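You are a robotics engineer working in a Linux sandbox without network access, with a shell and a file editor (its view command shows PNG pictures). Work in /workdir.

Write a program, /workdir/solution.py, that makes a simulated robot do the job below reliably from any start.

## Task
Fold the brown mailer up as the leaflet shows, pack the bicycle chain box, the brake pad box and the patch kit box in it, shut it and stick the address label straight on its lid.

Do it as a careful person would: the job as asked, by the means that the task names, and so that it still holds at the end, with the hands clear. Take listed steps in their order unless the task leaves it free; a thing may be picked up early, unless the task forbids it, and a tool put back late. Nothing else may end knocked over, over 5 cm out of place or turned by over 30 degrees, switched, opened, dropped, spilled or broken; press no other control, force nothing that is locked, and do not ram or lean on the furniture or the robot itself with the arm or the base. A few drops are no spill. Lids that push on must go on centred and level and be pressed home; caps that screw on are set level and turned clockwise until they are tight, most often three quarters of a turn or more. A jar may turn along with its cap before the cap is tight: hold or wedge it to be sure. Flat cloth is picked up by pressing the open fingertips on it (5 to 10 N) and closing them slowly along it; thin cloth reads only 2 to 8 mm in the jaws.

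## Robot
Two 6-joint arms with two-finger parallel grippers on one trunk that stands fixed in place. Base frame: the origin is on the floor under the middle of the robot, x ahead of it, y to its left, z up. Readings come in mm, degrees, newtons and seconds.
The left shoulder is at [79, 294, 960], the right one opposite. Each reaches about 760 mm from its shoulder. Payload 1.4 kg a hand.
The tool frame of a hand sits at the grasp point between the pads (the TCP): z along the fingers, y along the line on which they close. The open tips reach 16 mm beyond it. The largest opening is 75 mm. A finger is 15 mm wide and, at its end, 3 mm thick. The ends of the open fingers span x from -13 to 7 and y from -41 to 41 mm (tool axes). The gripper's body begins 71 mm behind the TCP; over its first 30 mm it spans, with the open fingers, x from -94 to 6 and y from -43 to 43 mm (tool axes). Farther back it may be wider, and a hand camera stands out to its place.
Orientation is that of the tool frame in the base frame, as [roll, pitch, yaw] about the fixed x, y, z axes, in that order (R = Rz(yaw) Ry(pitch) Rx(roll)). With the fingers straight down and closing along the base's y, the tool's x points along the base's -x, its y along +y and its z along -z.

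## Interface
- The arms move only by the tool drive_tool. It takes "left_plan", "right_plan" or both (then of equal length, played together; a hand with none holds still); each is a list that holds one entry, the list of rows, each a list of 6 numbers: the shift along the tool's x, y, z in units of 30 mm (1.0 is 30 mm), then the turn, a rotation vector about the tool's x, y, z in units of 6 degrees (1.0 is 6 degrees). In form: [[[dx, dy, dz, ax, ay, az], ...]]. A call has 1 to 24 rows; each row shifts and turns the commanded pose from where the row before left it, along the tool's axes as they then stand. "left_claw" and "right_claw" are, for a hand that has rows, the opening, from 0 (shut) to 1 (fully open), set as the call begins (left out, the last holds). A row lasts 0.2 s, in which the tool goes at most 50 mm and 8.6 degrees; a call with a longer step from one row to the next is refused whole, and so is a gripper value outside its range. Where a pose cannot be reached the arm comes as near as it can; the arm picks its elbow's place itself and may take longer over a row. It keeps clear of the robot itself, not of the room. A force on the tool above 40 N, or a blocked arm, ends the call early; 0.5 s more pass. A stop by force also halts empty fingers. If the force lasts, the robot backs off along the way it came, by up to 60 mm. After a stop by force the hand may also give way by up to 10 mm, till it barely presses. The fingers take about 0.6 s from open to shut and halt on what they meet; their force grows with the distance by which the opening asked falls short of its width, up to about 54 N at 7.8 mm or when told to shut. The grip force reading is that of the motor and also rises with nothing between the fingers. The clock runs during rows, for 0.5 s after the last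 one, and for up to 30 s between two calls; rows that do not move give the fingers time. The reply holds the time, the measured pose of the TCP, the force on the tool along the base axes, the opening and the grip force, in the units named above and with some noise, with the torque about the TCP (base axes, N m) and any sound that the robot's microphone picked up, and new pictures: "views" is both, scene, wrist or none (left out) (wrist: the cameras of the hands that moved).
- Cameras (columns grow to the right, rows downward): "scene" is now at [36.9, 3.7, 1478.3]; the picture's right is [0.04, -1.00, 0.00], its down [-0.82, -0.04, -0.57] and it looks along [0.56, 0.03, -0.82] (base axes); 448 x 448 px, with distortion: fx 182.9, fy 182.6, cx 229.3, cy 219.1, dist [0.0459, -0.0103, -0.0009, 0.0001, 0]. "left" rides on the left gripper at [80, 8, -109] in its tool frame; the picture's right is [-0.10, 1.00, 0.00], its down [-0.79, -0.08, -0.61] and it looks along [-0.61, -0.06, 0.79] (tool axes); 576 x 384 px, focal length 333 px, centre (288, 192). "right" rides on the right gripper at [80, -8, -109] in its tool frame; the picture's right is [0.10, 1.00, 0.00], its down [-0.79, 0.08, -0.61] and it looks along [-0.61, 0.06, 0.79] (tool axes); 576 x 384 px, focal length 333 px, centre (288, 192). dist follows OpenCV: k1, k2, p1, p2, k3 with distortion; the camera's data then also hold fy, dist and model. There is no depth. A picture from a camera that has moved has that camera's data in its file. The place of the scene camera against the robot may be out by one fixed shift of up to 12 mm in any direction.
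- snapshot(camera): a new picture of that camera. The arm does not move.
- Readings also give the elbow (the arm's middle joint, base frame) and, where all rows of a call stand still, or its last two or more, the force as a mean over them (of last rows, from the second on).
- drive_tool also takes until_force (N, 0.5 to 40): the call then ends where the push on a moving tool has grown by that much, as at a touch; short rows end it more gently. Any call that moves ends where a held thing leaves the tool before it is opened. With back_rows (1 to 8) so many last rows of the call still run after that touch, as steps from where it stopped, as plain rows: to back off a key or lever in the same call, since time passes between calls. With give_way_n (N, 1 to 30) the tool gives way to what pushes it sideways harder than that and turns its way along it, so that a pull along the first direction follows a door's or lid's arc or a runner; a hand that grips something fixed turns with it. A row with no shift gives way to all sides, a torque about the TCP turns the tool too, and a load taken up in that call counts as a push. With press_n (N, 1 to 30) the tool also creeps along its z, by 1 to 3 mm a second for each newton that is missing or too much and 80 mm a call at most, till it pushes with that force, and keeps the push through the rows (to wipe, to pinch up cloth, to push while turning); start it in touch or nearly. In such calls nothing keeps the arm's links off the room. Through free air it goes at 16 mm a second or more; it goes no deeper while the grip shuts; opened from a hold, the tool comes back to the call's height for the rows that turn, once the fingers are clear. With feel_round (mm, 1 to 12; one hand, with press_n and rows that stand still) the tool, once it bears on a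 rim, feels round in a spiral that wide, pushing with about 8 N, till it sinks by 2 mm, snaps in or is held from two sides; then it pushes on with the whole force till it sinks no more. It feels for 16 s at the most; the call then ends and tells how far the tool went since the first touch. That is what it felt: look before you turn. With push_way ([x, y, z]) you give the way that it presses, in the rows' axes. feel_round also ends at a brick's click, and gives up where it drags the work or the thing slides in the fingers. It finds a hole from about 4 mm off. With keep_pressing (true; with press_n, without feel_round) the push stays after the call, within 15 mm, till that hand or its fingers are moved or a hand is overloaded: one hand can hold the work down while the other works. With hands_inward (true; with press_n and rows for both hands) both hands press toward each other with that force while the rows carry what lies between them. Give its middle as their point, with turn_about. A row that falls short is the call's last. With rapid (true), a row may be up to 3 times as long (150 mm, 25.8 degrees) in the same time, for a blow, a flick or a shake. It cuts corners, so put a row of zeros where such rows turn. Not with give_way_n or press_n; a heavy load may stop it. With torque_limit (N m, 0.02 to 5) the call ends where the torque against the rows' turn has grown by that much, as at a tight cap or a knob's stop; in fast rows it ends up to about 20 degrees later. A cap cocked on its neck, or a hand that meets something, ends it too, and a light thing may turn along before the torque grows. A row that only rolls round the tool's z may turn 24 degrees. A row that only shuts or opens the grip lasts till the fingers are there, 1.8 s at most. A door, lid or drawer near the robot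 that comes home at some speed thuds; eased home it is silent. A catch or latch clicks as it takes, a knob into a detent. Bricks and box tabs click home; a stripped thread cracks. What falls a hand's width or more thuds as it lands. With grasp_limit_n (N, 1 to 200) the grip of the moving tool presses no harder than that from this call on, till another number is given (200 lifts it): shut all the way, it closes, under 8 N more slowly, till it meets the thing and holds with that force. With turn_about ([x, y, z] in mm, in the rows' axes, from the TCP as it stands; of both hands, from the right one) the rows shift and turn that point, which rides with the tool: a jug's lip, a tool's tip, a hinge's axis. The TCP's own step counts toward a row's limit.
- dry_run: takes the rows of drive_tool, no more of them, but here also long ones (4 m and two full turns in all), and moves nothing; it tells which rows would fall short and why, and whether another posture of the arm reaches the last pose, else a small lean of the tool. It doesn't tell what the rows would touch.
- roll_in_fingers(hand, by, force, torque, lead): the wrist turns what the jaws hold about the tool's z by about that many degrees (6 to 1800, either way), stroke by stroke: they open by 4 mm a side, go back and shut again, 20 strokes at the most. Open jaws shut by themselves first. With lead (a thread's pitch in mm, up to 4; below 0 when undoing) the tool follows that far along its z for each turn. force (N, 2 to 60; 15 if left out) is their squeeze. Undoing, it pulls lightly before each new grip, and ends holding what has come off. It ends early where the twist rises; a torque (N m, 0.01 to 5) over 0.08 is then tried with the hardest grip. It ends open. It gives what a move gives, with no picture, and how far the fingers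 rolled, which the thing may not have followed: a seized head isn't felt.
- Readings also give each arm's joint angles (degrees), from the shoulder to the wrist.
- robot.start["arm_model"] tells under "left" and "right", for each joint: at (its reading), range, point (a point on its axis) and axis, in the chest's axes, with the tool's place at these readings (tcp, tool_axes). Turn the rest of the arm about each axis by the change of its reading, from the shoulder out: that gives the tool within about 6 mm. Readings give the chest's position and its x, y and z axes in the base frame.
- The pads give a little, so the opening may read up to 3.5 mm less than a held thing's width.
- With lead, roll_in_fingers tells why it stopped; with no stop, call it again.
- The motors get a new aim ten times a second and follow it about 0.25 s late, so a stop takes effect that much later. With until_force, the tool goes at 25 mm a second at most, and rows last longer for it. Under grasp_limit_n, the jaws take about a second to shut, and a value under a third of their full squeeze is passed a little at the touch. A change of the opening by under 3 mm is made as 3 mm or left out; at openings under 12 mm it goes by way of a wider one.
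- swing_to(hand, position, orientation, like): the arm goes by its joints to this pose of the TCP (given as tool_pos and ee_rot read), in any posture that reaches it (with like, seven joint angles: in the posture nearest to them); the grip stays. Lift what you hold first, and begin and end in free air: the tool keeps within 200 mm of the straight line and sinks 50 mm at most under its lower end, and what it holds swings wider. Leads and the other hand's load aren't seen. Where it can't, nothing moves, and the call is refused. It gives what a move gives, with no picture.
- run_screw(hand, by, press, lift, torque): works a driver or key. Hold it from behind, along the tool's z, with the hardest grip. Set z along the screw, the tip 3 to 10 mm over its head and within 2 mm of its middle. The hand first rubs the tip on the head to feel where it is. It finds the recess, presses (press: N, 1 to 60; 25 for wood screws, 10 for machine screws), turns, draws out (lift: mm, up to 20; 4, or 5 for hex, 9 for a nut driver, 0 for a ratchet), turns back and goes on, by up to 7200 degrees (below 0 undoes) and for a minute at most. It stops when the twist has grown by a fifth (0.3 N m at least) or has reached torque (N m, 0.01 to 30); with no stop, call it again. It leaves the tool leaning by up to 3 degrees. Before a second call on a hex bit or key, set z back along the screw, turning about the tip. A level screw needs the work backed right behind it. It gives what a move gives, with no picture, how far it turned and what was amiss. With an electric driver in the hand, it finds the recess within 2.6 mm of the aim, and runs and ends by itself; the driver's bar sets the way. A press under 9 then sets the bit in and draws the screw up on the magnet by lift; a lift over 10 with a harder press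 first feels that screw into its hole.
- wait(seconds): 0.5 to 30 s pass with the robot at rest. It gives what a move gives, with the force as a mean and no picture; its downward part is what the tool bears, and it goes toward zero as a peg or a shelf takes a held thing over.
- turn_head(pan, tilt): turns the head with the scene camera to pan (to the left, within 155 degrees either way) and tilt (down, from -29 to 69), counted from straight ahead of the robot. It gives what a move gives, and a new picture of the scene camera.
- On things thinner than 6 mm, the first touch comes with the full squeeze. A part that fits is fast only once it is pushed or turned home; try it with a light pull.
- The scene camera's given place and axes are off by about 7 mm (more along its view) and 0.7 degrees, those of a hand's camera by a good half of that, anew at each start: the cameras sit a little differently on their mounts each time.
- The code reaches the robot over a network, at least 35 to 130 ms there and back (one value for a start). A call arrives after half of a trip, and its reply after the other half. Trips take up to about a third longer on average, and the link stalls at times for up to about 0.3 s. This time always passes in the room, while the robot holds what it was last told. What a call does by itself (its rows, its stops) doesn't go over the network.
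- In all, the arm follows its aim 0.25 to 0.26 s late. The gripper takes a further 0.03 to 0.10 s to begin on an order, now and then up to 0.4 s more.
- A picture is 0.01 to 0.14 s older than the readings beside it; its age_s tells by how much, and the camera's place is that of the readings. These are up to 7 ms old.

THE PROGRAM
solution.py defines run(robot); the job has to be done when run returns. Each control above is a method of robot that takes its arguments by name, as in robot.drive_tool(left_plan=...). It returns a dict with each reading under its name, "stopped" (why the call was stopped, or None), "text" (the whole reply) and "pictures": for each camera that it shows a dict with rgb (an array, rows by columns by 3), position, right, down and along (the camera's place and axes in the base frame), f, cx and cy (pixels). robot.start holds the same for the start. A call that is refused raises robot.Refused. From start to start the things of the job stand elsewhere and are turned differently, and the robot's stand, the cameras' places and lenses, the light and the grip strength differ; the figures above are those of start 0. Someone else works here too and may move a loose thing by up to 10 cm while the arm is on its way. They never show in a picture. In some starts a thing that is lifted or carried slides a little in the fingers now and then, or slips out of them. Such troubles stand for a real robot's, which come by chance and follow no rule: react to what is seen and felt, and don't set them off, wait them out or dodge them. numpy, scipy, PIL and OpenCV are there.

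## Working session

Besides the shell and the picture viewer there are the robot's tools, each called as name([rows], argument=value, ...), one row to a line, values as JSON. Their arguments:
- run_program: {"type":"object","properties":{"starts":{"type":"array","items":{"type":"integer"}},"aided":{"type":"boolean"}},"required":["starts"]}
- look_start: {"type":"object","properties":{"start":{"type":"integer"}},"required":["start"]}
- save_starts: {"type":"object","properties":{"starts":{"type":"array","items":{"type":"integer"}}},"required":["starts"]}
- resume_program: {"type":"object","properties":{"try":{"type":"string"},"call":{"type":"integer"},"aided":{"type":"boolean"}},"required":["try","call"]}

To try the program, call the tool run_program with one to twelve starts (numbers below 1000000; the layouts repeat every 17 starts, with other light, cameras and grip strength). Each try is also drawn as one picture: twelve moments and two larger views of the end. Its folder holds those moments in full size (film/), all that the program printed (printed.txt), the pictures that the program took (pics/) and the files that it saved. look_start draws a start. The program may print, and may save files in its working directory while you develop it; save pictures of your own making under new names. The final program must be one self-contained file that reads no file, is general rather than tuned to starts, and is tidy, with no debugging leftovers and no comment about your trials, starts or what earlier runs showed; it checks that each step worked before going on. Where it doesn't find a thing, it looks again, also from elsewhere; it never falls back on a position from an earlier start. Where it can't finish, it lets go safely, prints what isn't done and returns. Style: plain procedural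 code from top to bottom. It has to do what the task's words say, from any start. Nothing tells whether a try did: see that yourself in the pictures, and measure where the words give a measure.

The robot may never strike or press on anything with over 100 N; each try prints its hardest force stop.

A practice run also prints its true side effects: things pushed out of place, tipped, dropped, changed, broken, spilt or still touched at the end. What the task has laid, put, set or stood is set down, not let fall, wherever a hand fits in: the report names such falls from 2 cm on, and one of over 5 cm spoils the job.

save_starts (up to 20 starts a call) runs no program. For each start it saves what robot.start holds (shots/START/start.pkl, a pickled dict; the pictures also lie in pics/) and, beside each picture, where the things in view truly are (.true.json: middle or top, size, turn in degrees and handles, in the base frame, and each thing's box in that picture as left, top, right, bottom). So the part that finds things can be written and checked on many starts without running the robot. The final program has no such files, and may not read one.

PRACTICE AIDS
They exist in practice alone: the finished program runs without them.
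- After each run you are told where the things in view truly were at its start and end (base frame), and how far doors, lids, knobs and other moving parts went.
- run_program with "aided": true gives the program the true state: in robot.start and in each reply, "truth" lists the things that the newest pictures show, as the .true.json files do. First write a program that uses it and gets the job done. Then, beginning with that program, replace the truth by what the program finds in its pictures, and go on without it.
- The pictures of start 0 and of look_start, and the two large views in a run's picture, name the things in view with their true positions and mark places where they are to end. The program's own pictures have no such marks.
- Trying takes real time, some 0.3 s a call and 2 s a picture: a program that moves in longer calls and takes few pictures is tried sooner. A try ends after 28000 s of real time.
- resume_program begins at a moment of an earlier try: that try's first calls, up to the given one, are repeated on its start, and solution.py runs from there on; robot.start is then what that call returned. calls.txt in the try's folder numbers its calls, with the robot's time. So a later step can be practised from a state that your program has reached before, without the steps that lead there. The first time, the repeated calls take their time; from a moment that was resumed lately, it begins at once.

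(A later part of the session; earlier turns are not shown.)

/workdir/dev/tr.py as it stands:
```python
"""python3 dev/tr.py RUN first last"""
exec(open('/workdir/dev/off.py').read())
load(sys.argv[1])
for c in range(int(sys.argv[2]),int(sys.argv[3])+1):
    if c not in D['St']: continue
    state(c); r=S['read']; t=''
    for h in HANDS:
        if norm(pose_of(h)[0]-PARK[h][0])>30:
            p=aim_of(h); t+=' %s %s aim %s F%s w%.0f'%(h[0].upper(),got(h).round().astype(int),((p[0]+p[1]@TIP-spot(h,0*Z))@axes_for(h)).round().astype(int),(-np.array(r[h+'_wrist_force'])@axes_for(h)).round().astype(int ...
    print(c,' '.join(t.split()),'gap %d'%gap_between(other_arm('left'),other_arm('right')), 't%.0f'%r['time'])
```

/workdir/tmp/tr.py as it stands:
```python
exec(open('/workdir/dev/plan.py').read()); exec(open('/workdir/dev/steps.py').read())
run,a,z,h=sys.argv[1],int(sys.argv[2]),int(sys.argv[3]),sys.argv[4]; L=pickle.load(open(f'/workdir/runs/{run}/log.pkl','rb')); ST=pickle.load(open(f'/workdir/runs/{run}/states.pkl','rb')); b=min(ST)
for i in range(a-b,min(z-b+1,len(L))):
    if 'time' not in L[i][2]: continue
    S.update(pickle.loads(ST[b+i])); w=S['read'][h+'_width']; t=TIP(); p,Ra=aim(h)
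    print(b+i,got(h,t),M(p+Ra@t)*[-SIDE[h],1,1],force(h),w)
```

```bash
cd /workdir && cat final/h_lid.py final/i_label.py
```

```text
#: The lid: its wings, its tuck flap, and shutting it. Leans are counted from upright toward the front
WING_LEANS = [(0, 0, 55, 9), (60, 0, 55, 7), (100, -20, 52, 15), (135, -32, 45, 32), (165, -40, 32, 48)]
STEERING = ((38, 64, 9, 38), (43, 80, 13, 37), (48, 95, 18, 36), (53, 107, 24, 34), (57, 114, 28, 33), (62, 113, 30, 31), (67, 108, 30, 27))
LOWERING = ((68, 28, 18, 41), (75, 24, 10, 46), (82, 22, 10, 50), (88, 22, 10, 50))
def leant(a): return np.array([0, -sin(a), cos(a)])
def lid_lean(): return S['angles']['back']+S['angles']['lid']-90
def lid_crease(): return CREASES['back']+54.8*rising('back', S['angles']['back'])
def fold_wing(hand):
    def behind(a):
        lean = lid_lean(); inward = leant(lean+90); outside = sin(a)*X-cos(a)*inward; R = lean_from(WING_LEANS, hand, a)
        return put(hand, lid_crease()+77*X+43.7*leant(lean)+36*(cos(a)*X+sin(a)*inward)+(4*cos(a)-.8)*inward+1.5*outside, R, nose(hand, R, -outside))
    bring_to(S['stages']['work'], 18, 7); hold_wall(OTHER[hand]); first = min(S['angles'][hand+' wing']-30, 30)
    travel(hand, backed(behind(first), 50), 0); sight(hand); go(hand, behind(first), step=12); settle(hand, behind(first))
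    for a in np.arange(160, first+20, -15)[::-1]:
        track(hand, behind(a), step=6, limit=10); arrive(hand, behind(a), 4, 2, limit=10)
    arrive(hand, behind(160), 2); LOG('@wing', hand); pause(2)
    ease(hand, *[behind(a) for a in (135, 110, 85)], step=10); go(hand, behind(65), backed(behind(65), 55))
    expect({hand+' wing': 92}); park(hand); leave_wall(OTHER[hand]); look()
def bend_tuck():
    """Pinches the tuck flap near its crease and bends it forward."""
    hand = 'right'; most = 86; rest = S['angles']['tuck']
    def pinching(a):
        along = leant(lid_lean()+a)
        return put(hand, lid_crease()+28*X+95*leant(lid_lean())+9*along, facing(hand, -along-X, X))
    bring_to(S['stages']['work'], 14, 5); hold_wall('left'); travel(hand, backed(pinching(rest), 70), 50); sight(hand); settle(hand, backed(pinching(rest), 70))
    go(hand, pinching(rest), step=12); settle(hand, pinching(rest)); grip(hand, 0, 5, grasp_limit_n=25)
    track(hand, *[pinching(a) for a in np.linspace(rest, most, 8)[1:]], twist=6, limit=6); arrive(hand, pinching(most), 2, 2, limit=6); LOG('@tuck', hand); pause(2)
    ease(hand, pinching(most-15), pinching(.56*most), twist=6, rest=1); relax(hand); grip(hand, 30, 3); withdraw(hand, 65)
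    expect({'tuck': 48}); park(hand); leave_wall('left'); look()
def open_lid():
    """Pushes a lid that has sprung back wide open by the edge of its tuck flap, so that it can be shut anew."""
    hand = 'right'; R = leaning(hand, 90, 20, 32); rest = lid_lean()
    def at_edge(lean, gap=0): return put(hand, lid_crease()+95*leant(lean)+49*leant(lean+S['angles']['tuck'])-gap*Y, R, finger(hand, R, 15, Y)-20*Z)
    hold_top('left'); travel(hand, backed(at_edge(rest, 25), 42), 0); sight(hand); go(hand, at_edge(rest, 25), step=12); settle(hand, at_edge(rest, 25)); go(hand, moved(at_edge(rest, 5), sag(hand)), step=8)
    for lean in np.linspace(rest, -32, 8)[1:]: track(hand, at_edge(lean), step=7, limit=7); LOG('@opening', hand)
    arrive(hand, at_edge(-32), 2, 2, limit=7); LOG('@opened', hand); pause(2)
    ease(hand, *[at_edge(lean) for lean in (-20, -8, 4)], step=8); go(hand, at_edge(10, 20), backed(at_edge(10, 20), 50))
    expect({'lid': -5}); park(hand); leave_top('left'); park('left'); look()
def hold_top(hand):
    """Presses on the top of a side wall, clear of the closing lid."""
    R = side_hand(hand, 24, 20); tip = finger(hand, R, 2.6, X)+6*X
    def above(z): return put(hand, (85, -8, z), R, tip)
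    travel(hand, above(80), 0); sight(hand); go(hand, above(64), rest=1); settle(hand, above(63))
    go(hand, pushing(hand, moved(above(58), sag(hand)*[1, 1, 0]), -3*Z, tip), step=3, rest=2)
    go(hand, pushing(hand, pose_of(hand), -18*Z, tip), step=6, rest=2); S['held'][hand] = moved(above(60), way(hand, 2*X)); LOG('@on top', hand, tip)
def leave_top(hand):
    pose = S['held'].pop(hand); go(hand, pose, backed(pose, 60), step=12)
def behind_lid(hand, lean, below, slant, width):
    """The rear fingertip on the lid, this far below the tuck's crease. Returns the pose and the opening."""
    R = facing(hand, -cos(38)*leant(slant)-sin(38)*X, X); point = lid_crease()+12*X+(95-below)*leant(lean)+3.2*leant(lean-90)
    return put(hand, point, R, finger(hand, R, width, leant(slant-90))+5*X), width
def astride(hand, lean, tuck, below, along):
    """The same with the front fingertip on the tuck flap, which it bends to the angle tuck."""
    span = along*leant(lean+tuck)+3.2*leant(lean+tuck-90)+below*leant(lean)-3.2*leant(lean-90)
    return behind_lid(hand, lean, below, atan(-span[2], -span[1]), norm(span)-3.4)
def watch(hand, lean, tuck):
    """Measures with the working hand's camera where the mailer has slid to, with the lid and the tuck flap near these angles."""
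    view = view_of(shoot(hand)); angles = S['angles']; trials = [{**angles, 'lid': lean+90-angles['back']+a, 'tuck': tuck+b} for a in (-8, -4, 0, 4) for b in (-8, 0, 8, 16)]
    best = max(trials, key=lambda trial: likeness([view], S['place'], trial)); old = got(hand)
    share = observe([view], S['place'], best, (3, 3, 2), {**doubts(1.), 'lid': 5, 'tuck': 8, hand+' wing': 3}, (16, 12, 9, 6, 4, 3))[0]; LOG('watch', share, got(hand)-old, lid_lean(), S['angles']['tuck'])
def push_lid(hand, last, stage):
    """Moves on from one pose and opening to the next, and returns that."""
    (pose, width), (goal, opening) = last, stage; count = int(abs(opening-width)/9)+1
    for share in np.arange(1, count+1)/count: track(hand, between(pose, goal, share), claw=width+(opening-width)*share, step=7, limit=9)
    arrive(hand, goal, 2.5, 2, limit=9); LOG('@shut', hand)
    return stage
def approach_lid(hand, lean, below, slant, width):
    travel(hand, moved(behind_lid(hand, lean, below, slant, width)[0], way(hand, (35, 0, 42))), width); sight(hand)
    stage = behind_lid(hand, lean, below, slant, width); go(hand, stage[0], step=12); settle(hand, stage[0])
    return stage
def tuck_in(hand):
    """Lowers the lid with one finger while the other steers the tuck flap in behind the front wall. Returns the last pose and opening."""
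    rest = lid_lean(); tuck = S['angles']['tuck']; hold_top(OTHER[hand]); stage = approach_lid(hand, rest-8, 12, -10, 75)
    for lean in range(-18, 33, 10):
        if lean > rest-4: stage = push_lid(hand, stage, behind_lid(hand, lean, 11-lean/10, -12-lean/5, 75))
    stage = push_lid(hand, stage, behind_lid(hand, 34, 8, -18, 46)); watch(hand, 31, tuck)
    for lean, bend, below, along in STEERING:
        stage = push_lid(hand, stage, astride(hand, lean, bend, below, along))
        if lean < 55: watch(hand, lean, max(bend, tuck))
    leave_top(OTHER[hand])
    return stage
def shut_lid():
    """Puts the tuck flap in, unless it is in already, and presses the lid home."""
    hand = 'right'; rest = lid_lean()
    if rest < 60: bring_to(S['stages']['work'], 16, 6); stage = tuck_in(hand)
    else: stage = approach_lid(hand, rest-8, *LOWERING[-1][1:])
    for lowered in LOWERING:
        if lowered[0] > rest: stage = push_lid(hand, stage, behind_lid(hand, *lowered))
    pose = behind_lid(hand, 90, *LOWERING[-1][1:])[0]; go(hand, pushing(hand, pose, -7*Z), step=5, rest=4); LOG('@home', hand); go(hand, pose, moved(pose, 12*Z), step=4, rest=2); go(hand, moved(pose, 70*Z), step=8)
    expect({'lid': 51, 'tuck': 57}); park(hand, OTHER[hand]); look({'lid': 90, 'tuck': 90})
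#: The label. Its near edge lies between the jaws, and it may hang down from them
LID_TOP = 55.5
ROCKING = ((10, 3, 0), (14, 3, 0), (18, 3, 0), (21, 3.5, 0), (24, 4, 1), (26, 4.5, 2), (26, 5, 3), (26, 5.5, 4), (26, 6, 5.5))
def at_label(place, height, pitch, ahead=0.):
    """The jaws above and below the near edge of a label that lies at this place, the fingers pitched down."""
    flat = rot_z(place[2]); fingers = flat@[0, cos(pitch), -sin(pitch)]; R = np.array([flat[:, 0], cross(fingers, flat[:, 0]), fingers]).T
    return with_tip(np.array([place[0], place[1], height])+(ahead-17)*flat[:, 1], R)
def label_goal(): return np.array([*spot('right', (20, 1.5, 0))[:2], S['place'][2]])
def rock_loose(hand):
    """Rocks the pinched label from side to side under a light pull, up and back. Returns whether the hand has come away with it."""
    tip = tip_of(hand); R = pose_of(hand)[1]; ahead = unit(cross(Z, R[:, 0]))
    for a, up, back in ROCKING:
        for rolled in (turn(ahead*a)@R, turn(-ahead*a)@R):
            aim = pushing(hand, with_tip(tip, rolled), up*Z-back*ahead); go(hand, aim, step=5, twist=4, rest=2, claw=0, grasp_limit_n=200)
            asked = aim[0]+aim[1]@TIP-tip; come = (tip_of(hand)-tip)@unit(asked); LOG('@@rock', hand, a, come, norm(asked))
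            if come > max(13, .55*norm(asked)): return True
    go(hand, with_tip(tip, R), step=5, twist=4, rest=2)
    return False
def take_label():
    """Pinches the label where it juts from its dispenser and takes it off."""
    hand = 'right'; place = look_at(hand, 'label'); blocks = room_blocks()+mailer_blocks()
    def room(pitch): return min(min(reach(hand, pose), distance_to(blocks, *beads(hand, pose, 34))/2) for pose in (at_label(place, LABEL_HEIGHT, pitch, ahead) for ahead in (0, -35)))
    pitch = max((28, 34, 40, 46, 52), key=lambda pitch: min(room(pitch), 6)); ready = at_label(place, LABEL_HEIGHT, pitch, -35); pose = at_label(place, LABEL_HEIGHT, pitch); LOG('pitch', pitch, room(pitch))
    travel(hand, moved(ready, 25*Z), 36); go(hand, ready); settle(hand, ready); LOG('@ready', hand); go(hand, moved(pose, sag(hand)), step=10, rest=1); settle(hand, pose)
    grip(hand, 0, 6, grasp_limit_n=20); LOG('@pinched', hand)
    if rock_loose(hand): S['label'] = 'in the hand'; go(hand, moved(ready, 45*Z), moved(ready, 65*Z), step=10); LOG('@taken', hand)
    else: grip(hand, 36, 3); go(hand, ready, step=10)
    park(hand)
def watch_lid(yaw=95): travel('left', viewpoint('left', spot('right', (20, 0, 80)), yaw, 15, 0, 260), 75)
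def fit_label(pivot, hangs):
    """Measures the label over the lid with the left camera, trying these angles by which it may hang down from the pivot.

    Returns the share of its outline found, the place that it would have if it were level, and the angle."""
    sight('left'); view = view_of(shoot('left')); fits = []
    def contrast(inner, outer): return ((sample(view['shade'], inner)-sample(view['shade'], outer))/.3+(sample(view['brown'], outer)-sample(view['brown'], inner))/.2).clip(-1, 1)
    for hang in hangs:
        T = turn(way('right', X)*hang); level = dict(view, R=T@view['R'], eye=pivot+T@(view['eye']-pivot))
        place, share = fit_block(level, label_goal(), LABEL_SIZE, pivot[2], contrast); place[2] = S['place'][2]+wrap(place[2]-S['place'][2], 180); fits.append((share, *place, hang))
    fits = np.array(fits); weights = np.exp((fits[:, 0]-fits[:, 0].max())/.02); mean = weights@fits/weights.sum(); LOG('label', fits[:, 0].max(), mean[1:4]-label_goal(), mean[4])
    return fits[:, 0].max(), mean[1:4], mean[4]
def see_label(pivot, hangs, otherwise):
    """The label's place and the angle by which it hangs. If it is not seen from any side, it counts as being otherwise."""
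    for yaw in (110, 80, 95):
        share, place, hang = fit_label(pivot, hangs)
        if share > .58: return place, hang
        watch_lid(yaw)
    where = S['label']; S['label'] = otherwise; require(False, 'the label is not '+where)
def square_label():
    """Holds the label over its place on the lid and turns it until it is straight. Returns the angle by which it hangs."""
    hand = 'right'; pose = at_label(label_goal(), TABLE+LID_TOP+38, 28); watch_lid(); travel(hand, moved(pose, 20*Z), 0)
    for _ in range(5):
        go(hand, moved(pose, sag(hand)), step=10, rest=1); settle(hand, pose); seen, hang = see_label(tip_of(hand), np.arange(-20, 46, 5), 'on its dispenser'); goal = label_goal()
        if abs(goal[2]-seen[2]) < 1 and norm((goal-seen)[:2]) < 3: break
        p, R = pose_of(hand); T = rot_z(goal[2]-seen[2]); pose = (goal*[1, 1, 0]+T@(p-seen*[1, 1, 0]), T@R)
    require(abs(goal[2]-seen[2]) < 3 and norm((goal-seen)[:2]) < 9, 'the label could not be held straight')
    return hang
def lay_label():
    """Lowers the label, far edge first. The left hand presses it on while the right one slips out from under it."""
    hand = 'right'; hang = square_label(); aim = aim_of(hand); onward = way(hand, Y); floor = TABLE+LID_TOP-tip_of(hand)[2]-.4*sag(hand)[2]
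    go(hand, *[moved(aim, 47*(1-cos(a))*onward+(floor+47*sin(a))*Z) for a in np.linspace(max(hang, 7), 7, 4)], step=4, rest=1); LOG('@laid', hand)
    press('left', np.array([-12, 15, LID_TOP]), leaning('left', 60, 35, 0), 12); S['label'] = 'on the lid'; relax(hand); grip(hand, 8, 3); pose = moved(pose_of(hand), 2*Z)
    track(hand, *[moved(pose, -back*onward) for back in (8, 16, 24, 30)], step=4, rest=1, limit=6); LOG('@slipped', hand)
    go(hand, moved(aim_of(hand), 50*Z)); park(hand); release('left', 30)
def label_on_lid():
    watch_lid()
    return see_label(spot('right', LID_TOP*Z), [0], 'in the hand')[0]
def smooth_label():
    """Strokes the label down, line by line from its middle outward, while the left hand holds the lid."""
    hand = 'right'; R = leaning(hand, 0, 30, 0); place = label_on_lid(); middle = np.array([place[0], place[1], TABLE+LID_TOP])
    def on_label(x, y, z=0.): return with_tip(middle+rot_z(place[2])@[x+3, y, z], R)
    def stroking(x, y, pull): return pushing(hand, on_label(x, y), rot_z(place[2])@[pull, 0, -5])
    press('left', np.array([55, 0, LID_TOP]), leaning('left', 0, 35, 0), 14); travel(hand, on_label(-39, 0, 30), 0); go(hand, on_label(-39, 0, 14)); settle(hand, on_label(-39, 0, 14)); offset = sag(hand)
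    for y in (0, -12, 12, -24, 24):
        go(hand, moved(on_label(-39, y, 12), offset), step=20, rest=1)
        go(hand, moved(on_label(-39, y), offset), stroking(-39, y, 0), stroking(-39, y, 2), stroking(39, y, 2), stroking(39, y, 1), on_label(39, y), moved(on_label(39, y, 12), offset), step=8); LOG('@@smoothed', hand)
    park(hand); release('left', 30); S['askew'] = abs(label_on_lid()[2]-S['place'][2]); S['label'] = 'stuck on'; park('left')
```

```bash
cd /workdir && cat seg.sh && W=170 sh seg.sh 103_start406 500 700 '@@' | head -120
```

```text
# sh seg.sh RUN first last [grep -v]
echo "== $1"; awk -v a=$2 -v b=$3 '$1+0>=a && $1+0<=b' /workdir/runs/$1/out.txt | grep -Ev "${4:-@@catch|sight|route|TROUBLE}" | sed -E 's/\. / /g; s/\.\]/]/g; s/ +/ /g; s/\[ /[/g; s/ ?\(the readings.*//; s/; the commanded.*//' | cut -c1-${W:-170}
== 103_start406
502 @in l [146 6 6] [-1 -0 0] w40 liw=19 lwt=8 low=12 B[2 -4 1] t0
506 @creased l [143 1 7] [-4 4 -15] w18 liw=12 lwt=90 low=0 B[2 -4 1] t0
516 look 0.95 at [410 39 -89] err [6.6 -0.1 -0.4] fw-4 | fw=90 bw=88 lfe=78 lbe~82 lwt~90 liw~12 rfe=89 rbe=89 row=90 rwt=85 riw=94
518 sight left 0.93 102 at [410 40 -90] err [7.3 0.8 -0.5] lwt+5
531 @up l [73 -1 68] [-2 -0 -1] w62 lfe=90 low=90 lbe=90 fw=88 B[-1 -1 0] t0
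535 @rolled l [69 2 48] [-2 2 -0] w40 liw=18 lwt=88 B[0 -1 0] t0
541 @rolled l [76 9 24] [-0 -1 -4] w24 liw=60 lwt=98 B[0 -1 0] t0
547 @closed l [74 8 27] [1 -1 -0] w15 liw=93 lwt=77 B[-3 -10 -1] t1
551 !! heard: click
554 @leaving l [74 -7 19] [-1 -1 -1] w32 liw=108 lwt=70 B[-13 -17 -4] t0
562 look 0.96 at [398 23 -93] err [7.2 0.4 -0.4] lwt+18 liw-16 | fw=89 bw=89 lfe=89 lbe=89 low=90 lwt=70 liw=108 rfe=89 rbe=89 row=90 rwt=85 riw=94
564 sight left 0.87 72 at [397 24 -93] err [6.2 0.7 -0.4] lwt+18 liw-16
573 @seated l [85 -7 58] [0 -0 -22] w0 B[1 0 0] t0
576 STEP packing the bicycle chain box 
578 look at bicycle chain box [554.4 342.4 150.6] 0.69 err [5.4 4.4 0.6]
580 look at bicycle chain box [553.9 339 -30.4] 0.88 err [4.9 1 -0.4]
586 picked bicycle chain box 44.5 [-0.2 -0.2 4.5] 
593 sight left 0.62 11 at [397 24 -93] err [3.2 -0.3 1.6] lwt+17 liw-15
595 @down l [-2 11 26] [-2 1 -1] w44 B[4 1 -2] t0
600 extent bicycle chain box 361 [-42 -10] [48 16] 
607 look 0.78 at [404 25 -95] err [6.8 -0.4 0.4] lfe+4 lbe+4 low+38 lwt+32 liw+30 | fw=89 bw=89 lfe=85 lbe=85 low=52 lwt=55 liw=61 rfe=89 rbe=89 row=90 rwt=85 riw=94
607 STEP packing the brake pad box 
609 look at brake pad box [554.8 236.8 89.9] 0.90 err [4.8 1.8 -0.1]
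611 look at brake pad box [554.1 239.4 -90.6] 0.74 err [4.1 4.4 -0.6]
617 picked brake pad box 41.0 [-0.6 -0.2 1.4] 
624 sight left 0.62 93 at [404 25 -95] err [6.8 -0.4 0.4] lfe+4 lbe+4 low+38 lwt+32 liw+30
626 @down l [25 5 34] [0 0 -1] w41 B[0 0 0] t0
631 extent brake pad box 267 [-42 -30] [-15.3 42 ] 
638 look 0.78 at [403 24 -95] err [6.4 -0.6 0.3] lfe+4 lbe+4 low+38 lwt+32 liw+30 | fw=89 bw=89 lfe=85 lbe=85 low=52 lwt=55 liw=61 rfe=89 rbe=89 row=90 rwt=85 riw=94
638 STEP packing the patch kit box 
640 look at patch kit box [392.7 -347.5 154.4] 0.80 err [3.7 -4.5 -0.6]
642 look at patch kit box [390.7 -346 -25.6] 0.81 err [1.7 -3 -0.6]
648 picked patch kit box 37.1 [-3.4 -0.4 1.1] 
654 sight right 0.56 92 at [403 24 -95] err [6.4 -0.6 0.3] 
656 @down r [24 4 35] [-1 1 -1] w37 B[0 0 0] t0
661 extent patch kit box 180 [22 -28] [44 46] 
668 look 0.78 at [403 25 -95] err [6.4 -0.4 0.4] lfe+4 lbe+4 low+38 lwt+32 liw+30 | fw=89 bw=89 lfe=85 lbe=85 low=52 lwt=55 liw=61 rfe=89 rbe=89 row=90 rwt=85 riw=94
668 STEP folding the right wing 
670 sight left 0.63 151 at [403 25 -95] err [6.4 -0.4 0.4] lfe+4 lbe+4 low+38 lwt+32 liw+30
676 TROUBLE the side wall is not between the fingers 
686 look 0.81 at [412 20 -100] err [6.5 -0.7 0.2] lfe+5 lbe+5 low+40 lwt+32 liw+30 | fw=89 bw=89 lfe=85 lbe=85 low=49 lwt=55 liw=62 rfe=89 rbe=89 row=90 rwt=85 riw=94
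686 STEP folding the right wing 
688 sight right 0.67 56 at [410 21 -100] err [5 0.3 -0.2] lfe+5 lbe+5 low+40 lwt+32 liw+30
```

```bash
cd /workdir && python3 dev/tr.py 103_start406 540 576 | cut -c1-200; W=170 sh seg.sh 103_start406 535 560 'xxxx'; grep -h seated runs/103_start4*/out.txt | cut -c1-120
```

```text
540 L [76 9 24] aim [79 -3 16] F[ 0 -1 -4] w24 R [24 -6 4] aim [ 64 -47 -44] F[ 0 1 -14] w0 gap 11 t882
541 L [76 9 24] aim [79 -3 16] F[ 0 -1 -4] w24 R [24 -6 4] aim [ 64 -47 -44] F[ 0 1 -14] w0 gap 11 t882
542 L [76 9 25] aim [76 9 24] F[-1 0 -1] w24 R [24 -6 4] aim [ 64 -47 -44] F[ -1 1 -14] w0 gap 11 t884
543 L [76 9 25] aim [76 9 24] F[-2 2 -3] w24 R [22 -4 7] aim [24 -6 4] F[-1 0 -3] w0 gap 11 t886
544 L [76 9 25] aim [76 9 24] F[-1 1 -3] w24 R [ 67 -14 67] aim [ 70 -15 69] F[ 2 -2 1] w0 gap 42 t888
545 L [76 9 25] aim [76 9 24] F[-2 1 -2] w24 gap 259 t891
546 L [74 8 27] aim [82 5 27] F[ 1 -1 0] w15 gap 262 t892
547 L [74 8 27] aim [82 5 27] F[ 1 -1 0] w15 gap 262 t892
548 L [74 4 25] aim [ 92 -11 14] F[ 0 0 -4] w16 gap 249 t895
549 L [83 -7 18] aim [ 98 -14 11] F[ 1 0 -2] w14 gap 236 t897
550 L [84 -8 17] aim [107 -23 6] F[-1 1 -5] w16 gap 230 t899
551 L [81 -7 19] aim [115 -32 1] F[ -4 2 -10] w15 gap 224 t901
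552 L [69 -4 23] aim [81 -7 19] F[ 0 0 -1] w16 gap 221 t903
553 L [74 -7 19] aim [81 -7 19] F[-1 -1 -1] w32 gap 222 t905
554 L [74 -7 19] aim [81 -7 19] F[-1 -1 -1] w32 gap 222 t905
555 L [ 67 -47 65] aim [ 70 -46 70] F[ 0 -1 1] w32 gap 189 t906
556  gap 428 t909
557 L [ 73 -58 202] aim [ 72 -55 205] F[-1 1 1] w0 gap 247 t911
558 L [ 73 -58 202] aim [ 72 -55 205] F[-1 1 1] w0 gap 247 t911
559  gap 427 t914
560 R [ 72 -56 205] aim [ 71 -56 205] F[0 1 0] w0 gap 160 t917
561 R [ 72 -56 205] aim [ 71 -56 205] F[0 1 0] w0 gap 160 t917
562  gap 430 t920
563 L [ 83 -11 83] aim [85 -6 85] F[ 2 -1 0] w0 gap 242 t923
564 L [ 83 -10 83] aim [85 -5 85] F[ 2 -1 0] w0 gap 243 t923
565 L [81 -8 68] aim [85 -6 68] F[0 0 0] w0 gap 245 t924
566 L [83 -7 64] aim [89 -4 66] F[-1 2 0] w0 gap 247 t925
567 L [86 -6 65] aim [91 -2 68] F[0 1 0] w0 gap 249 t926
568 L [86 -6 65] aim [90 -2 69] F[2 0 2] w0 gap 250 t927
569 L [85 -5 60] aim [88 -2 60] F[-3 4 -2] w0 gap 253 t928
570 L [85 -6 59] aim [ 92 -15 40] F[-1 1 -9] w0 gap 253 t930
571 L [85 -6 58] aim [ 95 -27 27] F[ -1 0 -15] w0 gap 253 t931
572 L [85 -7 58] aim [ 98 -39 15] F[ 0 0 -22] w0 gap 254 t933
573 L [85 -7 58] aim [ 98 -39 15] F[ 0 0 -22] w0 gap 254 t933
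574 L [84 -6 60] aim [85 -7 58] F[-1 0 -2] w0 gap 252 t935
575 L [ 86 -10 96] aim [ 85 -7 103] F[0 2 1] w0 gap 242 t937
576  gap 429 t940
== 103_start406
535 @rolled l [69 2 48] [-2 2 -0] w40 liw=18 lwt=88 B[0 -1 0] t0
541 @rolled l [76 9 24] [-0 -1 -4] w24 liw=60 lwt=98 B[0 -1 0] t0
547 @closed l [74 8 27] [1 -1 -0] w15 liw=93 lwt=77 B[-3 -10 -1] t1
548 @@lever l [74 4 25] [-0 0 -4] w16 6 12.4 
549 @@lever l [83 -7 18] [1 -0 -2] w14 11 4.7 
550 @@lever l [84 -8 17] [-1 1 -5] w16 13.5 12.8 
551 !! heard: click
551 @@lever l [81 -7 19] [-4 2 -10] w15 16 46.7 
554 @leaving l [74 -7 19] [-1 -1 -1] w32 liw=108 lwt=70 B[-13 -17 -4] t0
415 @seated r [85. -8. 57.] [ -0. 1. -18.] w0 riw=94 rwt=86 B[ 3 -1  0] t0
520 @seated l [84. -9. 55.] [ -0. -0. -19.] w0 liw=94 lwt=86 B[1 0 0] t0
448 @seated r [85. -9. 56.] [ 0. -0. -18.] w0 riw=94 rwt=85 B[ 2 -1  0] t0
550 @seated l [84. -8. 57.] [ -0. -1. -20.] w0 liw=93 lwt=86 B[1 0 0] t0
465 @seated r [85. -7. 57.] [ 1. -0. -19.] w0 riw=94 rwt=85 B[ 2 -1  0] t0
573 @seated l [85. -7. 58.] [ 0. -0. -22.] w0  B[1 0 0] t0
411 @seated r [84. -7. 56.] [ 1. -0. -19.] w0 rwt=86 riw=93 B[ 2 -1  0] t0
512 @seated l [84. -8. 56.] [ -0. 0. -19.] w0 liw=94 lwt=86 B[1 0 0] t0
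462 @seated r [82. -8. 55.] [ -0. 0. -18.] w0 riw=92 rwt=87 B[ 2 -1  0] t0
567 @seated l [85. -8. 56.] [ 0. 0. -19.] w0 liw=93 lwt=86 B[1 0 0] t0
423 @seated r [82. -7. 56.] [ 0. 2. -19.] w0 riw=93 rwt=86 B[ 2 -1  0] t0
527 @seated l [ 84. -10. 55.] [ -2. 3. -18.] w0 liw=94 lwt=85 B[2 0 0] t0
401 @seated r [85. -7. 55.] [ 0. -0. -18.] w0 riw=94 rwt=85 B[ 2 -1  0] t0
505 @seated l [84. -8. 57.] [ 1. 1. -19.] w0 lwt=86 liw=93 B[1 0 0] t0
389 @seated r [85. -8. 56.] [ 1. -0. -19.] w0 riw=93 rwt=86 B[2 0 0] t0
490 @seated l [85. -9. 56.] [ -0. 0. -18.] w0 lwt=85 liw=94 B[1 0 0] t0
591 @seated r [85. -8. 56.] [ -1. -0. -19.] w0 riw=95 rwt=84 B[ 2 -1  0] t0
766 @seated l [ 85. -10. 56.] [ 0. 0. -19.] w0 lwt=86 liw=94 B[1 0 0] t0
472 @seated r [84. -6. 56.] [ 1. 0. -20.] w0 rwt=88 riw=91 B[ 2 -1  0] t0
573 @seated l [83. -7. 56.] [ -1. -0. -18.] w0 liw=93 lwt=86 B[2 1 0] t0
430 @seated r [85. -9. 56.] [ -1. 0. -19.] w0 rwt=85 riw=94 B[ 3 -1  0] t0
536 @seated l [84. -8. 58.] [ 1. -0. -21.] w0 lwt=86 liw=93 B[1 0 0] t0
668 @seated r [84. -8. 55.] [ 0. -1. -19.] w0 riw=94 rwt=85 bw=88 B[ 2 -1  0] t0
790 @seated l [83. -8. 56.] [ -1. 0. -18.] w0 lwt=86 liw=94 B[1 1 0] t0
```

```bash
cd /workdir && for r in runs/103_start4*; do echo $r; grep -E "lever|click|leaving|closed|seated" $r/out.txt | sed -E 's/\. / /g; s/\.\]/]/g; s/ +/ /g; s/\[ /[/g' | cut -c1-120 | grep -B1 -A2 click | grep -v '^--'; done 2>&1 | head -150
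```

```text
runs/103_start402
391 @@lever r [84 1 24] [-1 1 -2] w16 6 6.2 
393 !! heard: click
393 @@lever r [88 0 22] [2 -1 -4] w15 11 2.4 
396 @leaving r [87 1 22] [2 -0 -1] w32 lfe=78 riw=100 rwt=79 bw=88 B[-2 -2 2] t0
499 @@lever l [89 -3 21] [1 0 -5] w17 13.5 6.3 
500 !! heard: click
500 @@lever l [89 -4 21] [-1 1 -7] w18 16 17.9 
503 @leaving l [86 -2 23] [-0 -0 -1] w32 lwt=80 B[-7 -4 -3] t0
runs/103_start405
427 @@lever r [90 0 22] [1 -1 -4] w16 13.5 5.8 
428 !! heard: click
428 @@lever r [91 -1 22] [-1 -0 -8] w18 16 13.1 
431 @leaving r [88 1 23] [1 1 -0] w33 rwt=80 fw=90 bw=88 B[-3 0 2] t0
527 @@lever l [91 -5 19] [1 0 -2] w17 13.5 6.2 
528 !! heard: click
528 @@lever l [91 -6 19] [-2 0 -5] w18 16 16.6 
531 @leaving l [89 -3 22] [-0 -0 0] w32 liw=99 lwt=80 B[-8 1 -3] t0
runs/103_start406
442 @@lever r [91 -1 22] [1 -0 -4] w16 13.5 5.1 
443 !! heard: click
443 @@lever r [92 -2 22] [-1 1 -7] w18 16 16.7 
446 @leaving r [89 1 24] [0 0 0] w32 rwt=80 fw=90 bw=88 B[-4 0 3] t0
550 @@lever l [84 -8 17] [-1 1 -5] w16 13.5 12.8 
551 !! heard: click
551 @@lever l [81 -7 19] [-4 2 -10] w15 16 46.7 
554 @leaving l [74 -7 19] [-1 -1 -1] w32 liw=108 lwt=70 B[-13 -17 -4] t0
runs/103_start408
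387 @@lever r [86 -3 20] [-2 1 -2] w16 6 4.6 
388 !! heard: click
389 @@lever r [91 -4 18] [-0 0 -1] w16 11 2.8 
392 @leaving r [92 -4 18] [-1 0 0] w32 lfe=79 fw=88 rwt=80 bw=88 B[0 -3 2] t0
489 @@lever l [89 1 23] [-1 2 -3] w17 11 0.80 
490 !! heard: click
490 @@lever l [90 -5 20] [-2 -0 -9] w15 13.5 51.7 
493 @leaving l [88 -1 23] [-0 0 -1] w32 liw=103 B[1 -4 -3] t0
runs/103_start409
440 @@lever r [88 1 24] [4 -3 -6] w16 13.5 5.2 
441 !! heard: click
441 @@lever r [89 0 22] [-0 0 -8] w17 16 12.7 
444 @leaving r [91 -0 22] [0 1 0] w32 riw=99 rwt=80 fw=88 bw=88 B[-6 1 1] t0
544 @@lever l [92 -4 19] [1 -1 -4] w17 13.5 6.4 
545 !! heard: click
545 @@lever l [92 -5 19] [-1 2 -6] w18 16 17.2 
548 @leaving l [91 -3 20] [-1 -1 -0] w32 liw=99 lwt=80 B[-10 2 -3] t0
runs/103_start410
400 @@lever r [87 0 20] [1 -0 -4] w17 13.5 7.1 
401 !! heard: click
401 @@lever r [88 -1 19] [0 0 -6] w18 16 15.4 
404 @leaving r [84 3 22] [-0 0 -0] w32 riw=100 rwt=80 fw=88 bw=88 lbe=82 B[2 4 2] t0
502 @@lever l [84 0 22] [-3 0 -10] w15 16 49.1 
503 !! heard: click
504 @unlevered l [85 -1 18] [0 -1 1] w16 liw=99 lwt=80 B[-11 -1 -3] t0
505 @@lever l [90 -8 14] [-1 0 -0] w16 6 0.00 
runs/103_start411
370 @@lever r [84 3 23] [-2 1 -1] w16 6 5.5 
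372 !! heard: click
372 @@lever r [92 -1 19] [-2 1 -3] w16 11 3.5 
375 @leaving r [91 -0 20] [-2 -0 0] w32 lfe=78 lbe=81 riw=100 bw=88 rwt=79 B[-6 -3 1] t0
482 @@lever l [88 1 23] [-1 -0 -2] w14 11 2.5 
483 !! heard: click
483 @@lever l [90 -2 23] [-1 1 -5] w16 13.5 9.7 
486 @leaving l [90 -1 24] [-0 -0 1] w32 lwt=80 liw=99 B[-10 2 -2] t0
runs/103_start413
365 @@lever r [85 1 22] [-1 0 -3] w16 6 4.5 
367 !! heard: click
367 @@lever r [91 -1 20] [-2 1 -3] w15 11 3.6 
370 @leaving r [92 -1 21] [0 -1 1] w32 fw=89 riw=100 bw=88 rwt=80 B[-5 -3 1] t0
468 @@lever l [86 -2 23] [1 -1 -4] w15 11 2.9 
469 !! heard: click
469 @@lever l [88 -4 22] [0 -1 -5] w16 13.5 8.9 
472 @leaving l [88 -4 23] [1 1 -0] w32 lwt=80 liw=99 B[-12 1 -2] t0
runs/103_start414
568 @@lever r [95 -2 18] [-2 -0 -8] w19 18 24.7 
569 !! heard: click
569 @@lever r [94 -2 21] [-4 1 -9] w19 20 33.4 
572 @leaving r [92 1 25] [-0 -0 -1] w32 riw=101 rwt=78 bw=88 l=-1 fw=91 B[2 -1 3] t0
745 @@lever l [87 0 23] [1 -1 -2] w15 11 2.5 
746 !! heard: click
746 @@lever l [87 -1 22] [-0 0 -4] w16 13.5 8.9 
749 @leaving l [86 0 23] [0 -1 0] w33 lwt=80 liw=99 B[-7 -1 -2] t0
runs/103_start415
448 @@lever r [80 8 32] [-2 -1 -4] w18 11 15.3 
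450 !! heard: click
450 @@lever r [90 0 25] [2 -2 -7] w17 13.5 5.6 
453 @leaving r [96 -5 21] [-1 0 -0] w32 fw=88 rwt=80 bw=88 riw=99 B[-4 -2 1] t0
551 @@lever l [78 6 28] [0 -1 -2] w16 6 11.3 
552 !! heard: click
552 @@lever l [86 0 24] [-0 -0 -3] w14 11 2.9 
555 @leaving l [86 0 24] [0 1 -0] w32 liw=100 lwt=80 B[-11 -1 -2] t0
runs/103_start416
406 @@lever r [87 3 24] [-2 0 -2] w16 6 3.7 
408 !! heard: click
408 @@lever r [91 1 21] [0 -0 -2] w16 11 1.6 
411 @leaving r [91 2 22] [0 -0 0] w32 fw=91 rwt=80 bw=88 B[-5 -2 1] t0
513 @@lever l [87 -0 24] [-0 -1 -2] w15 11 2.1 
514 !! heard: click
514 @@lever l [88 -1 23] [-0 -0 -4] w16 13.5 9.3 
517 @leaving l [87 1 24] [-1 0 0] w32 lwt=80 liw=99 B[-9 0 -2] t0
runs/103_start418
651 @leaving r [90 -1 18] [0 -0 0] w75 B[-1 -3 2] t0
666 !! heard: click
668 @seated r [84 -8 55] [0 -1 -19] w0 riw=94 rwt=85 bw=88 B[2 -1 0] t0
765 @closed l [79 8 28] [1 -0 1] w15 lwt=77 liw=94 B[1 -3 1] t1
767 @@lever l [87 0 24] [-0 -0 -3] w14 11 4.9 
768 !! heard: click
768 @@lever l [92 -8 17] [-1 -0 -3] w17 13.5 8.7 
771 @leaving l [91 -8 18] [-1 -0 -0] w32 lwt=81 liw=98 B[-10 3 -2] t0
```

```bash
cd /workdir && cat dev/f3.py; W=175 sh seg.sh 103_start410 800 1445 '@@|route' | cut -c1-175 | awk 'NR<=150'
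```

```text
def main(robot):
    global STEERING
    D['strict']=0; D['tries']=4; import os; n=int(os.getcwd().split('start')[-1])
    bad={410:((38,60,9,38),(48,60,12,36),(60,60,18,30)),415:STEERING[:3]+((52,115,24,34),(55,130,28,33),(62,132,30,31))}.get(n)
    if bad:
        real=shut_lid; full=STEERING
        def spoiled():
            global STEERING
            STEERING=bad; LOG('SABOTAGE')
            try: real()
            finally: STEERING=full
        once('shut_lid',spoiled)
    job(robot)
== 103_start410
802 @shut r [7 -15 152] [0 -5 -2] w75 l=17 B[0 0 0] t0
805 @shut r [8 -29 147] [-0 -2 0] w75 l=27 B[0 0 0] t0
811 @shut r [7 -21 141] [0 1 -2] w46 l=32 B[0 0 0] t0
812 watch 0.88 [1 3.1 0.1] 33.8 45.6 
814 @shut r [7 -25 129] [2 -2 -2] w42 l=38 tf=58 B[2 -1 1] t0
815 watch 0.81 [0.4 0.6 0 ] 40.2 56.4 
817 @shut r [8 -34 117] [1 -2 -2] w42 l=47 B[3 -1 1] t0
818 watch 0.78 [0.2 -0.4 0 ] 48.8 56.6 
820 @shut r [8 -40 97] [1 -1 -2] w42 l=60 B[3 -1 1] t0
825 @shut r [9 -32 79] [2 -2 0] w42 l=73 B[14 -4 -3] t0
829 @shut r [5 -39 80] [-0 -1 -1] w46 tf=47 B[14 -4 -4] t0
832 @shut r [7 -50 68] [1 -1 -2] w51 l=81 B[14 -4 -4] t0
834 @shut r [8 -52 62] [0 -1 -3] w51 l=85 tf=45 B[14 -4 -4] t0
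836 @home r [9 -52 59] [-2 2 -10] w51 tf=35 B[14 -4 -4] t0
846 look 0.94 at [424 60 -94] err [-7.5 -2.6 0.1] lwt-5 liw+6 | fw=90 bw=91 l=52 tf=39 lfe=89 lbe=89 llw=93 low=90 lwt=94 liw=86 rfe=89 rbe=89 rlw=97 row=90 rwt=86 riw=94
846 STEP opening the lid again 
848 sight left 0.90 76 at [424 61 -94] err [-7 -2.4 -0 ] lwt-5 liw+6
853 @on top l [89 -14 52] [1 1 -18] w0 B[-1 0 0] t0
855 sight right 0.84 74 at [424 62 -94] err [-7.1 -1.4 -0.3] lwt-5 liw+6
859 @opening r [-7 -62 110] [-1 0 1] w0 l=46 tf=41 B[0 -1 0] t0
861 @opening r [-7 -41 136] [-1 2 2] w0 l=32 B[0 -1 0] t0
863 @opening r [-7 -18 158] [-2 2 -0] w0 l=21 tf=35 B[0 -1 0] t0
865 @opening r [-8 11 169] [-2 1 0] w0 l=9 B[0 -1 0] t0
867 @opening r [-8 39 174] [-2 3 0] w0 l=-3 B[0 -1 0] t0
869 @opening r [-8 67 171] [-3 3 1] w0 l=-14 B[0 -1 0] t0
871 @opening r [-7 95 163] [-1 2 1] w0 l=-29 B[0 -1 0] t0
874 @opened r [-7 97 163] [-0 1 0] w0 B[0 -1 0] t0
886 look 0.97 at [424 61 -94] err [-6.7 -1.9 -0.1] lwt-5 liw+6 | fw=90 bw~91 l=-5 tf=36 lfe=89 lbe=89 llw=93 low=90 lwt=94 liw=85 rfe=89 rbe=89 rlw=97 row=90 rwt=86 riw=94
886 STEP shutting the lid 
888 sight left 0.92 95 at [425 60 -94] err [-5.8 -2.6 0.1] lwt-5 liw+6
893 @on top l [89 -15 52] [1 -0 -16] w0 B[-1 1 0] t0
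895 sight right 0.78 71 at [426 61 -94] err [-5.4 -2.4 -0.2] lwt-6 liw+7
902 @shut r [8 25 149] [3 -4 -0] w75 B[-1 0 0] t0
904 @shut r [9 13 151] [2 -3 -1] w75 l=0 B[-1 0 0] t0
907 @shut r [7 -2 154] [-0 -2 0] w75 l=10 B[-1 0 0] t0
909 @shut r [8 -15 152] [1 -2 -0] w75 l=18 B[-1 0 0] t0
912 @shut r [8 -32 147] [-1 2 -1] w75 l=30 B[-1 0 0] t0
919 @shut r [8 -25 147] [1 -0 -8] w47 l=34 tf=35 B[-1 0 0] t0
920 watch 0.91 [-0.2 -0.7 0.1] 34.7 33.9 
924 @shut r [9 -36 131] [-3 6 -9] w44 l=46 tf=42 B[-1 1 1] t0
925 watch 0.84 [-3.2 -4 -0 ] 42.4 45.0 
929 @shut r [2 -49 115] [-2 4 -8] w41 l=55 tf=8 B[-5 4 0] t0
930 watch 0.30 [0 0 0] 42.4 45.0 
934 @shut r [18 -34 97] [-2 6 -3] w39 l=68 tf=10 B[14 6 13] t0
935 watch 0.29 [0 0 0] 42.4 45.0 
936 !! w 2 (right hand): the held thing left the tool
941 @shut r [7 -27 93] [1 -1 -2] w37 l=66 tf=13 B[41 11 22] t0
942 watch 0.22 [0 0 0] 42.4 45.0 
946 @shut r [7 -25 88] [-1 0 -1] w37 l=68 B[41 11 22] t0
948 @shut r [7 -25 85] [-0 1 -3] w37 l=70 B[41 11 22] t0
950 @shut r [9 -27 77] [-2 2 -1] w37 l=75 tf=6 B[41 11 22] t0
953 @shut r [8 -32 80] [-2 1 -1] w41 tf=13 B[41 11 22] t0
955 @shut r [8 -44 78] [-1 1 -0] w46 l=76 tf=16 B[41 11 22] t0
958 @shut r [8 -51 67] [1 -1 -2] w50 l=81 tf=17 B[41 11 22] t0
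960 @shut r [8 -51 60] [-4 2 -1] w50 l=84 B[41 11 22] t0
962 @home r [24 -62 36] [0 -0 -1] w50 l=86 tf=38 B[41 11 22] t0
972 look 0.93 at [473 67 -73] err [-5.8 -3.6 -0 ] lwt-6 liw+7 rlw+4 | fw=91 bw~89 l=51 tf=19 lfe=89 lbe=89 llw=93 low=90 lwt=94 liw=85 rfe=89 rbe=89 rlw=97 row=90 rwt=86 riw=9
972 STEP opening the lid again 
974 sight left 0.88 75 at [472 68 -73] err [-7.1 -2.5 -0.1] lwt-6 liw+7
981 @on top l [92 -15 51] [1 1 -19] w0 B[1 -1 0] t0
983 sight right 0.87 80 at [471 68 -73] err [-7.8 -3.3 -0.3] lwt-6 liw+7
989 @opening r [-8 -55 131] [-2 4 0] w0 l=44 tf=17 B[2 0 0] t0
991 @opening r [-8 -31 153] [-2 5 1] w0 l=33 tf=12 B[2 0 0] t0
993 @opening r [-7 -6 169] [-0 2 -0] w0 l=23 tf=8 B[2 0 0] t0
995 @opening r [-6 24 172] [-2 7 2] w0 l=12 B[2 0 0] t0
997 @opening r [-6 54 176] [-2 4 1] w0 l=-3 B[2 0 0] t0
999 @opening r [-8 86 178] [-3 7 1] w0 l=-18 B[2 0 0] t0
1001 @opening r [-6 109 170] [-3 7 1] w0 l=-28 B[2 0 0] t0
1004 @opened r [-4 105 156] [3 -4 -0] w0 B[2 0 0] t0
1016 look 0.94 at [471 69 -73] err [-7.6 -2.4 0 ] lwt-6 liw+7 | fw=91 bw~89 l=6 tf=19 lfe=89 lbe=89 llw=93 low=90 lwt=94 liw=85 rfe=89 rbe=89 rlw=97 row=90 rwt=86 riw=94
1016 STEP bending the tuck flap 
1018 sight right 0.63 66 at [471 69 -73] err [-7.6 -2.4 0 ] lwt-6 liw+7
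1037 look 0.96 at [411 65 -91] err [-7.5 -2.8 -0.1] lwt-6 liw+7 | fw=90 bw~90 l=5 tf=18 lfe=89 lbe=89 llw=93 low=90 lwt=94 liw=85 rfe=89 rbe=89 rlw=97 row=90 rwt=86 riw=94
1039 sight left 0.82 154 at [412 66 -91] err [-7.4 -2.4 -0.2] lwt-6 liw+7
1045 @wall l [86 -25 32] [0 -1 -14] w9 14 liw=87 B[0 1 0] t0
1047 sight right 0.75 84 at [411 66 -92] err [-7.6 -3.2 -0.9] lwt-5 liw+5
1065 @tuck r [20 33 156] [-4 4 -16] w5 liw=85 lwt=96 l=3 tf=82 B[5 7 3] t5
1081 look 0.97 at [402 74 -85] err [-7.1 -2.7 0.1] lwt-5 liw+6 | fw=89 bw~90 l=6 tf=42 lfe=89 lbe=89 llw=93 low=90 lwt=94 liw=86 rfe=89 rbe=89 rlw=97 row=90 rwt=86 riw=94
1081 STEP shutting the lid 
1083 sight right 0.63 70 at [402 74 -85] err [-7.1 -2.7 0.1] lwt-5 liw+6
1102 look 0.97 at [409 66 -91] err [-7.2 -2.9 0.1] lwt-5 liw+6 | fw=90 bw~89 l=5 tf=42 lfe=89 lbe=89 llw=93 low=90 lwt=93 liw=86 rfe=89 rbe=89 rlw=97 row=90 rwt=86 riw=94
1104 sight left 0.90 86 at [410 66 -91] err [-6.3 -2.8 0.1] lwt-5 liw+6
1111 @on top l [90 -14 52] [-0 -1 -18] w0 B[-1 0 0] t0
1113 sight right 0.79 56 at [409 67 -90] err [-6.5 -2.1 0.5] lwt-6 liw+6
1119 @shut r [9 13 153] [-4 6 2] w75 B[-1 -1 0] t0
1122 @shut r [8 -2 152] [1 -2 -0] w75 l=11 B[-1 -1 0] t0
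1124 @shut r [9 -15 152] [1 -3 -0] w75 l=19 B[-1 -1 0] t0
1126 @shut r [8 -29 148] [2 -4 -1] w75 l=29 B[-1 -1 0] t0
1133 @shut r [7 -25 146] [-0 1 -7] w46 l=35 tf=34 B[-1 -1 0] t0
1134 watch 0.87 [-1.3 -1.4 0.1] 35.6 32.0 
1138 @shut r [6 -32 135] [-3 7 -10] w43 l=42 tf=47 B[-2 1 0] t0
1139 watch 0.89 [-1.1 -3.2 0 ] 38.7 50.4 
1143 @shut r [4 -32 130] [-7 9 -12] w43 tf=64 B[-4 2 1] t0
1144 watch 0.77 [-3.6 0.2 -0.1] 34.2 70.9 
1148 @shut r [11 -27 94] [0 2 -1] w40 l=62 tf=50 B[30 16 24] t0
1149 watch 0.23 [0 0 0] 34.2 70.9 
1153 @shut r [12 -25 93] [-1 2 -2] w37 tf=56 B[30 16 24] t0
1154 watch 0.17 [0 0 0] 34.2 70.9 
1158 @shut r [11 -24 84] [-5 6 -2] w37 l=67 tf=64 B[31 16 24] t0
1162 @shut r [11 -25 80] [-4 4 -3] w37 l=69 B[31 17 24] t0
1165 @shut r [9 -27 78] [-4 4 -3] w37 l=71 B[32 17 24] t0
1170 @shut r [8 -36 80] [0 1 -1] w41 l=66 tf=47 B[44 29 27] t0
1174 @shut r [11 -44 74] [-1 1 -0] w46 l=69 B[45 29 27] t0
1177 @shut r [7 -50 67] [-2 1 -1] w50 tf=50 B[46 29 28] t0
1180 @shut r [7 -52 60] [-1 0 -1] w50 l=73 B[46 29 28] t0
1182 @home r [36 -72 22] [0 -0 -0] w50 l=37 tf=42 B[46 29 28] t0
1192 look 0.88 at [461 88 -63] err [-5.8 -4 -0.4] lwt-6 liw+6 rlw+4 | fw=90 bw~89 l=37 tf=42 lfe=89 lbe=89 llw=93 low=90 lwt=94 liw=85 rfe=89 rbe~89 rlw=97 row=90 rwt=86 riw=9
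1192 STEP opening the lid again 
1194 sight left 0.83 65 at [460 89 -64] err [-6.9 -2.6 -0.6] lwt-6 liw+6
1200 @on top l [92 -14 52] [1 -0 -17] w0 B[1 -1 0] t0
1202 sight right 0.84 75 at [460 90 -64] err [-6.6 -2.2 -0.9] lwt-6 liw+6
1209 @opening r [-8 -42 136] [-1 5 1] w0 l=30 B[1 -2 1] t0
1211 @opening r [-8 -23 151] [-1 3 2] w0 l=21 tf=39 B[1 -2 1] t0
1213 @opening r [-7 0 164] [-1 3 2] w0 l=11 tf=36 B[1 -2 1] t0
1215 @opening r [-6 25 170] [-1 5 1] w0 l=2 B[1 -2 1] t0
1217 @opening r [-8 47 170] [-2 8 1] w0 l=-6 tf=32 B[1 -2 1] t0
1219 @opening r [-7 69 169] [1 3 1] w0 l=-16 B[1 -2 1] t0
1221 @opening r [-6 95 170] [-2 7 2] w0 l=-24 B[1 -2 1] t0
1224 @opened r [-6 92 158] [2 -4 -0] w0 B[1 -2 1] t0
1236 look 0.83 at [460 90 -64] err [-7.3 -3 -0.7] lwt-6 liw+6 | fw=90 bw~91 l=-5 tf=31 lfe=89 lbe=89 llw=93 low=90 lwt=94 liw=85 rfe=89 rbe~89 rlw=97 row=90 rwt=86 riw=94
1236 STEP bending the tuck flap 
1238 sight left 0.67 78 at [459 90 -64] err [-8.2 -3.3 -0.5] lwt-6 liw+6
1257 look 0.97 at [410 66 -92] err [-7.4 -1.7 -0.6] lwt-6 liw+6 | fw=90 bw~89 l=-5 tf=31 lfe=89 lbe=89 llw=93 low=90 lwt=94 liw=85 rfe=89 rbe=89 rlw=97 row=90 rwt=86 riw=94
1259 sight left 0.86 142 at [410 66 -91] err [-7.3 -1.8 -0.4] lwt-6 liw+6
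1267 @wall l [87 -27 32] [0 -1 -15] w9 14 liw=87 B[-1 3 -1] t0
1269 sight right 0.65 77 at [410 66 -91] err [-6.3 -4.8 0.6] lwt-5 liw+5
1285 @tuck r [27 50 152] [-2 1 -2] w2 tf=87 B[-1 3 0] t0
1301 look 0.95 at [400 70 -86] err [-7.3 -2.6 -0.4] lwt-4 liw+5 | fw=90 bw~89 l=-5 tf=46 lfe=89 lbe=89 llw=93 low=90 lwt=92 liw=87 rfe=89 rbe=89 rlw=97 row=90 rwt=86 riw=94
1301 STEP shutting the lid 
1303 sight left 0.91 99 at [401 70 -86] err [-6.5 -2.8 -0.4] lwt-4 liw+5
1310 @on top l [89 -15 53] [1 -0 -17] w0 liw=85 lwt=94 B[-1 0 0] t0
1312 sight right 0.75 67 at [400 71 -86] err [-7 -2.1 -0.4] lwt-6 liw+6
1319 @shut r [9 27 148] [4 -7 -1] w75 B[0 -1 0] t0
1321 @shut r [8 13 151] [1 -3 0] w75 l=2 B[0 -1 0] t0
1323 @shut r [9 -1 154] [2 -6 -1] w75 l=10 B[0 -1 0] t0
1326 @shut r [8 -17 151] [-0 -2 -1] w75 l=21 B[0 -1 0] t0
1329 @shut r [7 -31 148] [1 -6 -0] w75 l=30 B[0 -1 0] t0
1334 @shut r [7 -21 140] [3 -6 -1] w46 l=33 B[0 -1 0] t0
1335 watch 0.85 [2.3 2.3 -0 ] 35.5 43.9 
1339 @shut r [9 -25 128] [-0 -0 -1] w42 l=40 tf=59 B[2 -3 0] t0
1340 watch 0.83 [0.1 -0 0 ] 42.1 57.6 
1344 @shut r [10 -28 116] [-2 3 -2] w42 l=46 tf=71 B[2 -3 0] t0
1345 watch 0.83 [-0.7 -2.7 0 ] 48.3 68.8 
1349 @shut r [1 -28 109] [3 1 -2] w39 l=51 tf=85 B[-1 -2 1] t0
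1350 watch 0.83 [-3.2 -1.6 0 ] 51.5 83.9 
1354 @shut r [10 -26 92] [-0 4 -2] w36 l=58 tf=104 B[-3 1 1] t0
1355 watch 0.83 [-1.7 -0.2 -0 ] 57.4 101.4 
1358 @shut r [8 -22 89] [1 4 -3] w36 l=60 tf=116 B[-2 3 1] t0
1360 @shut r [8 -23 83] [1 3 -2] w36 l=64 B[-2 3 1] t0
```

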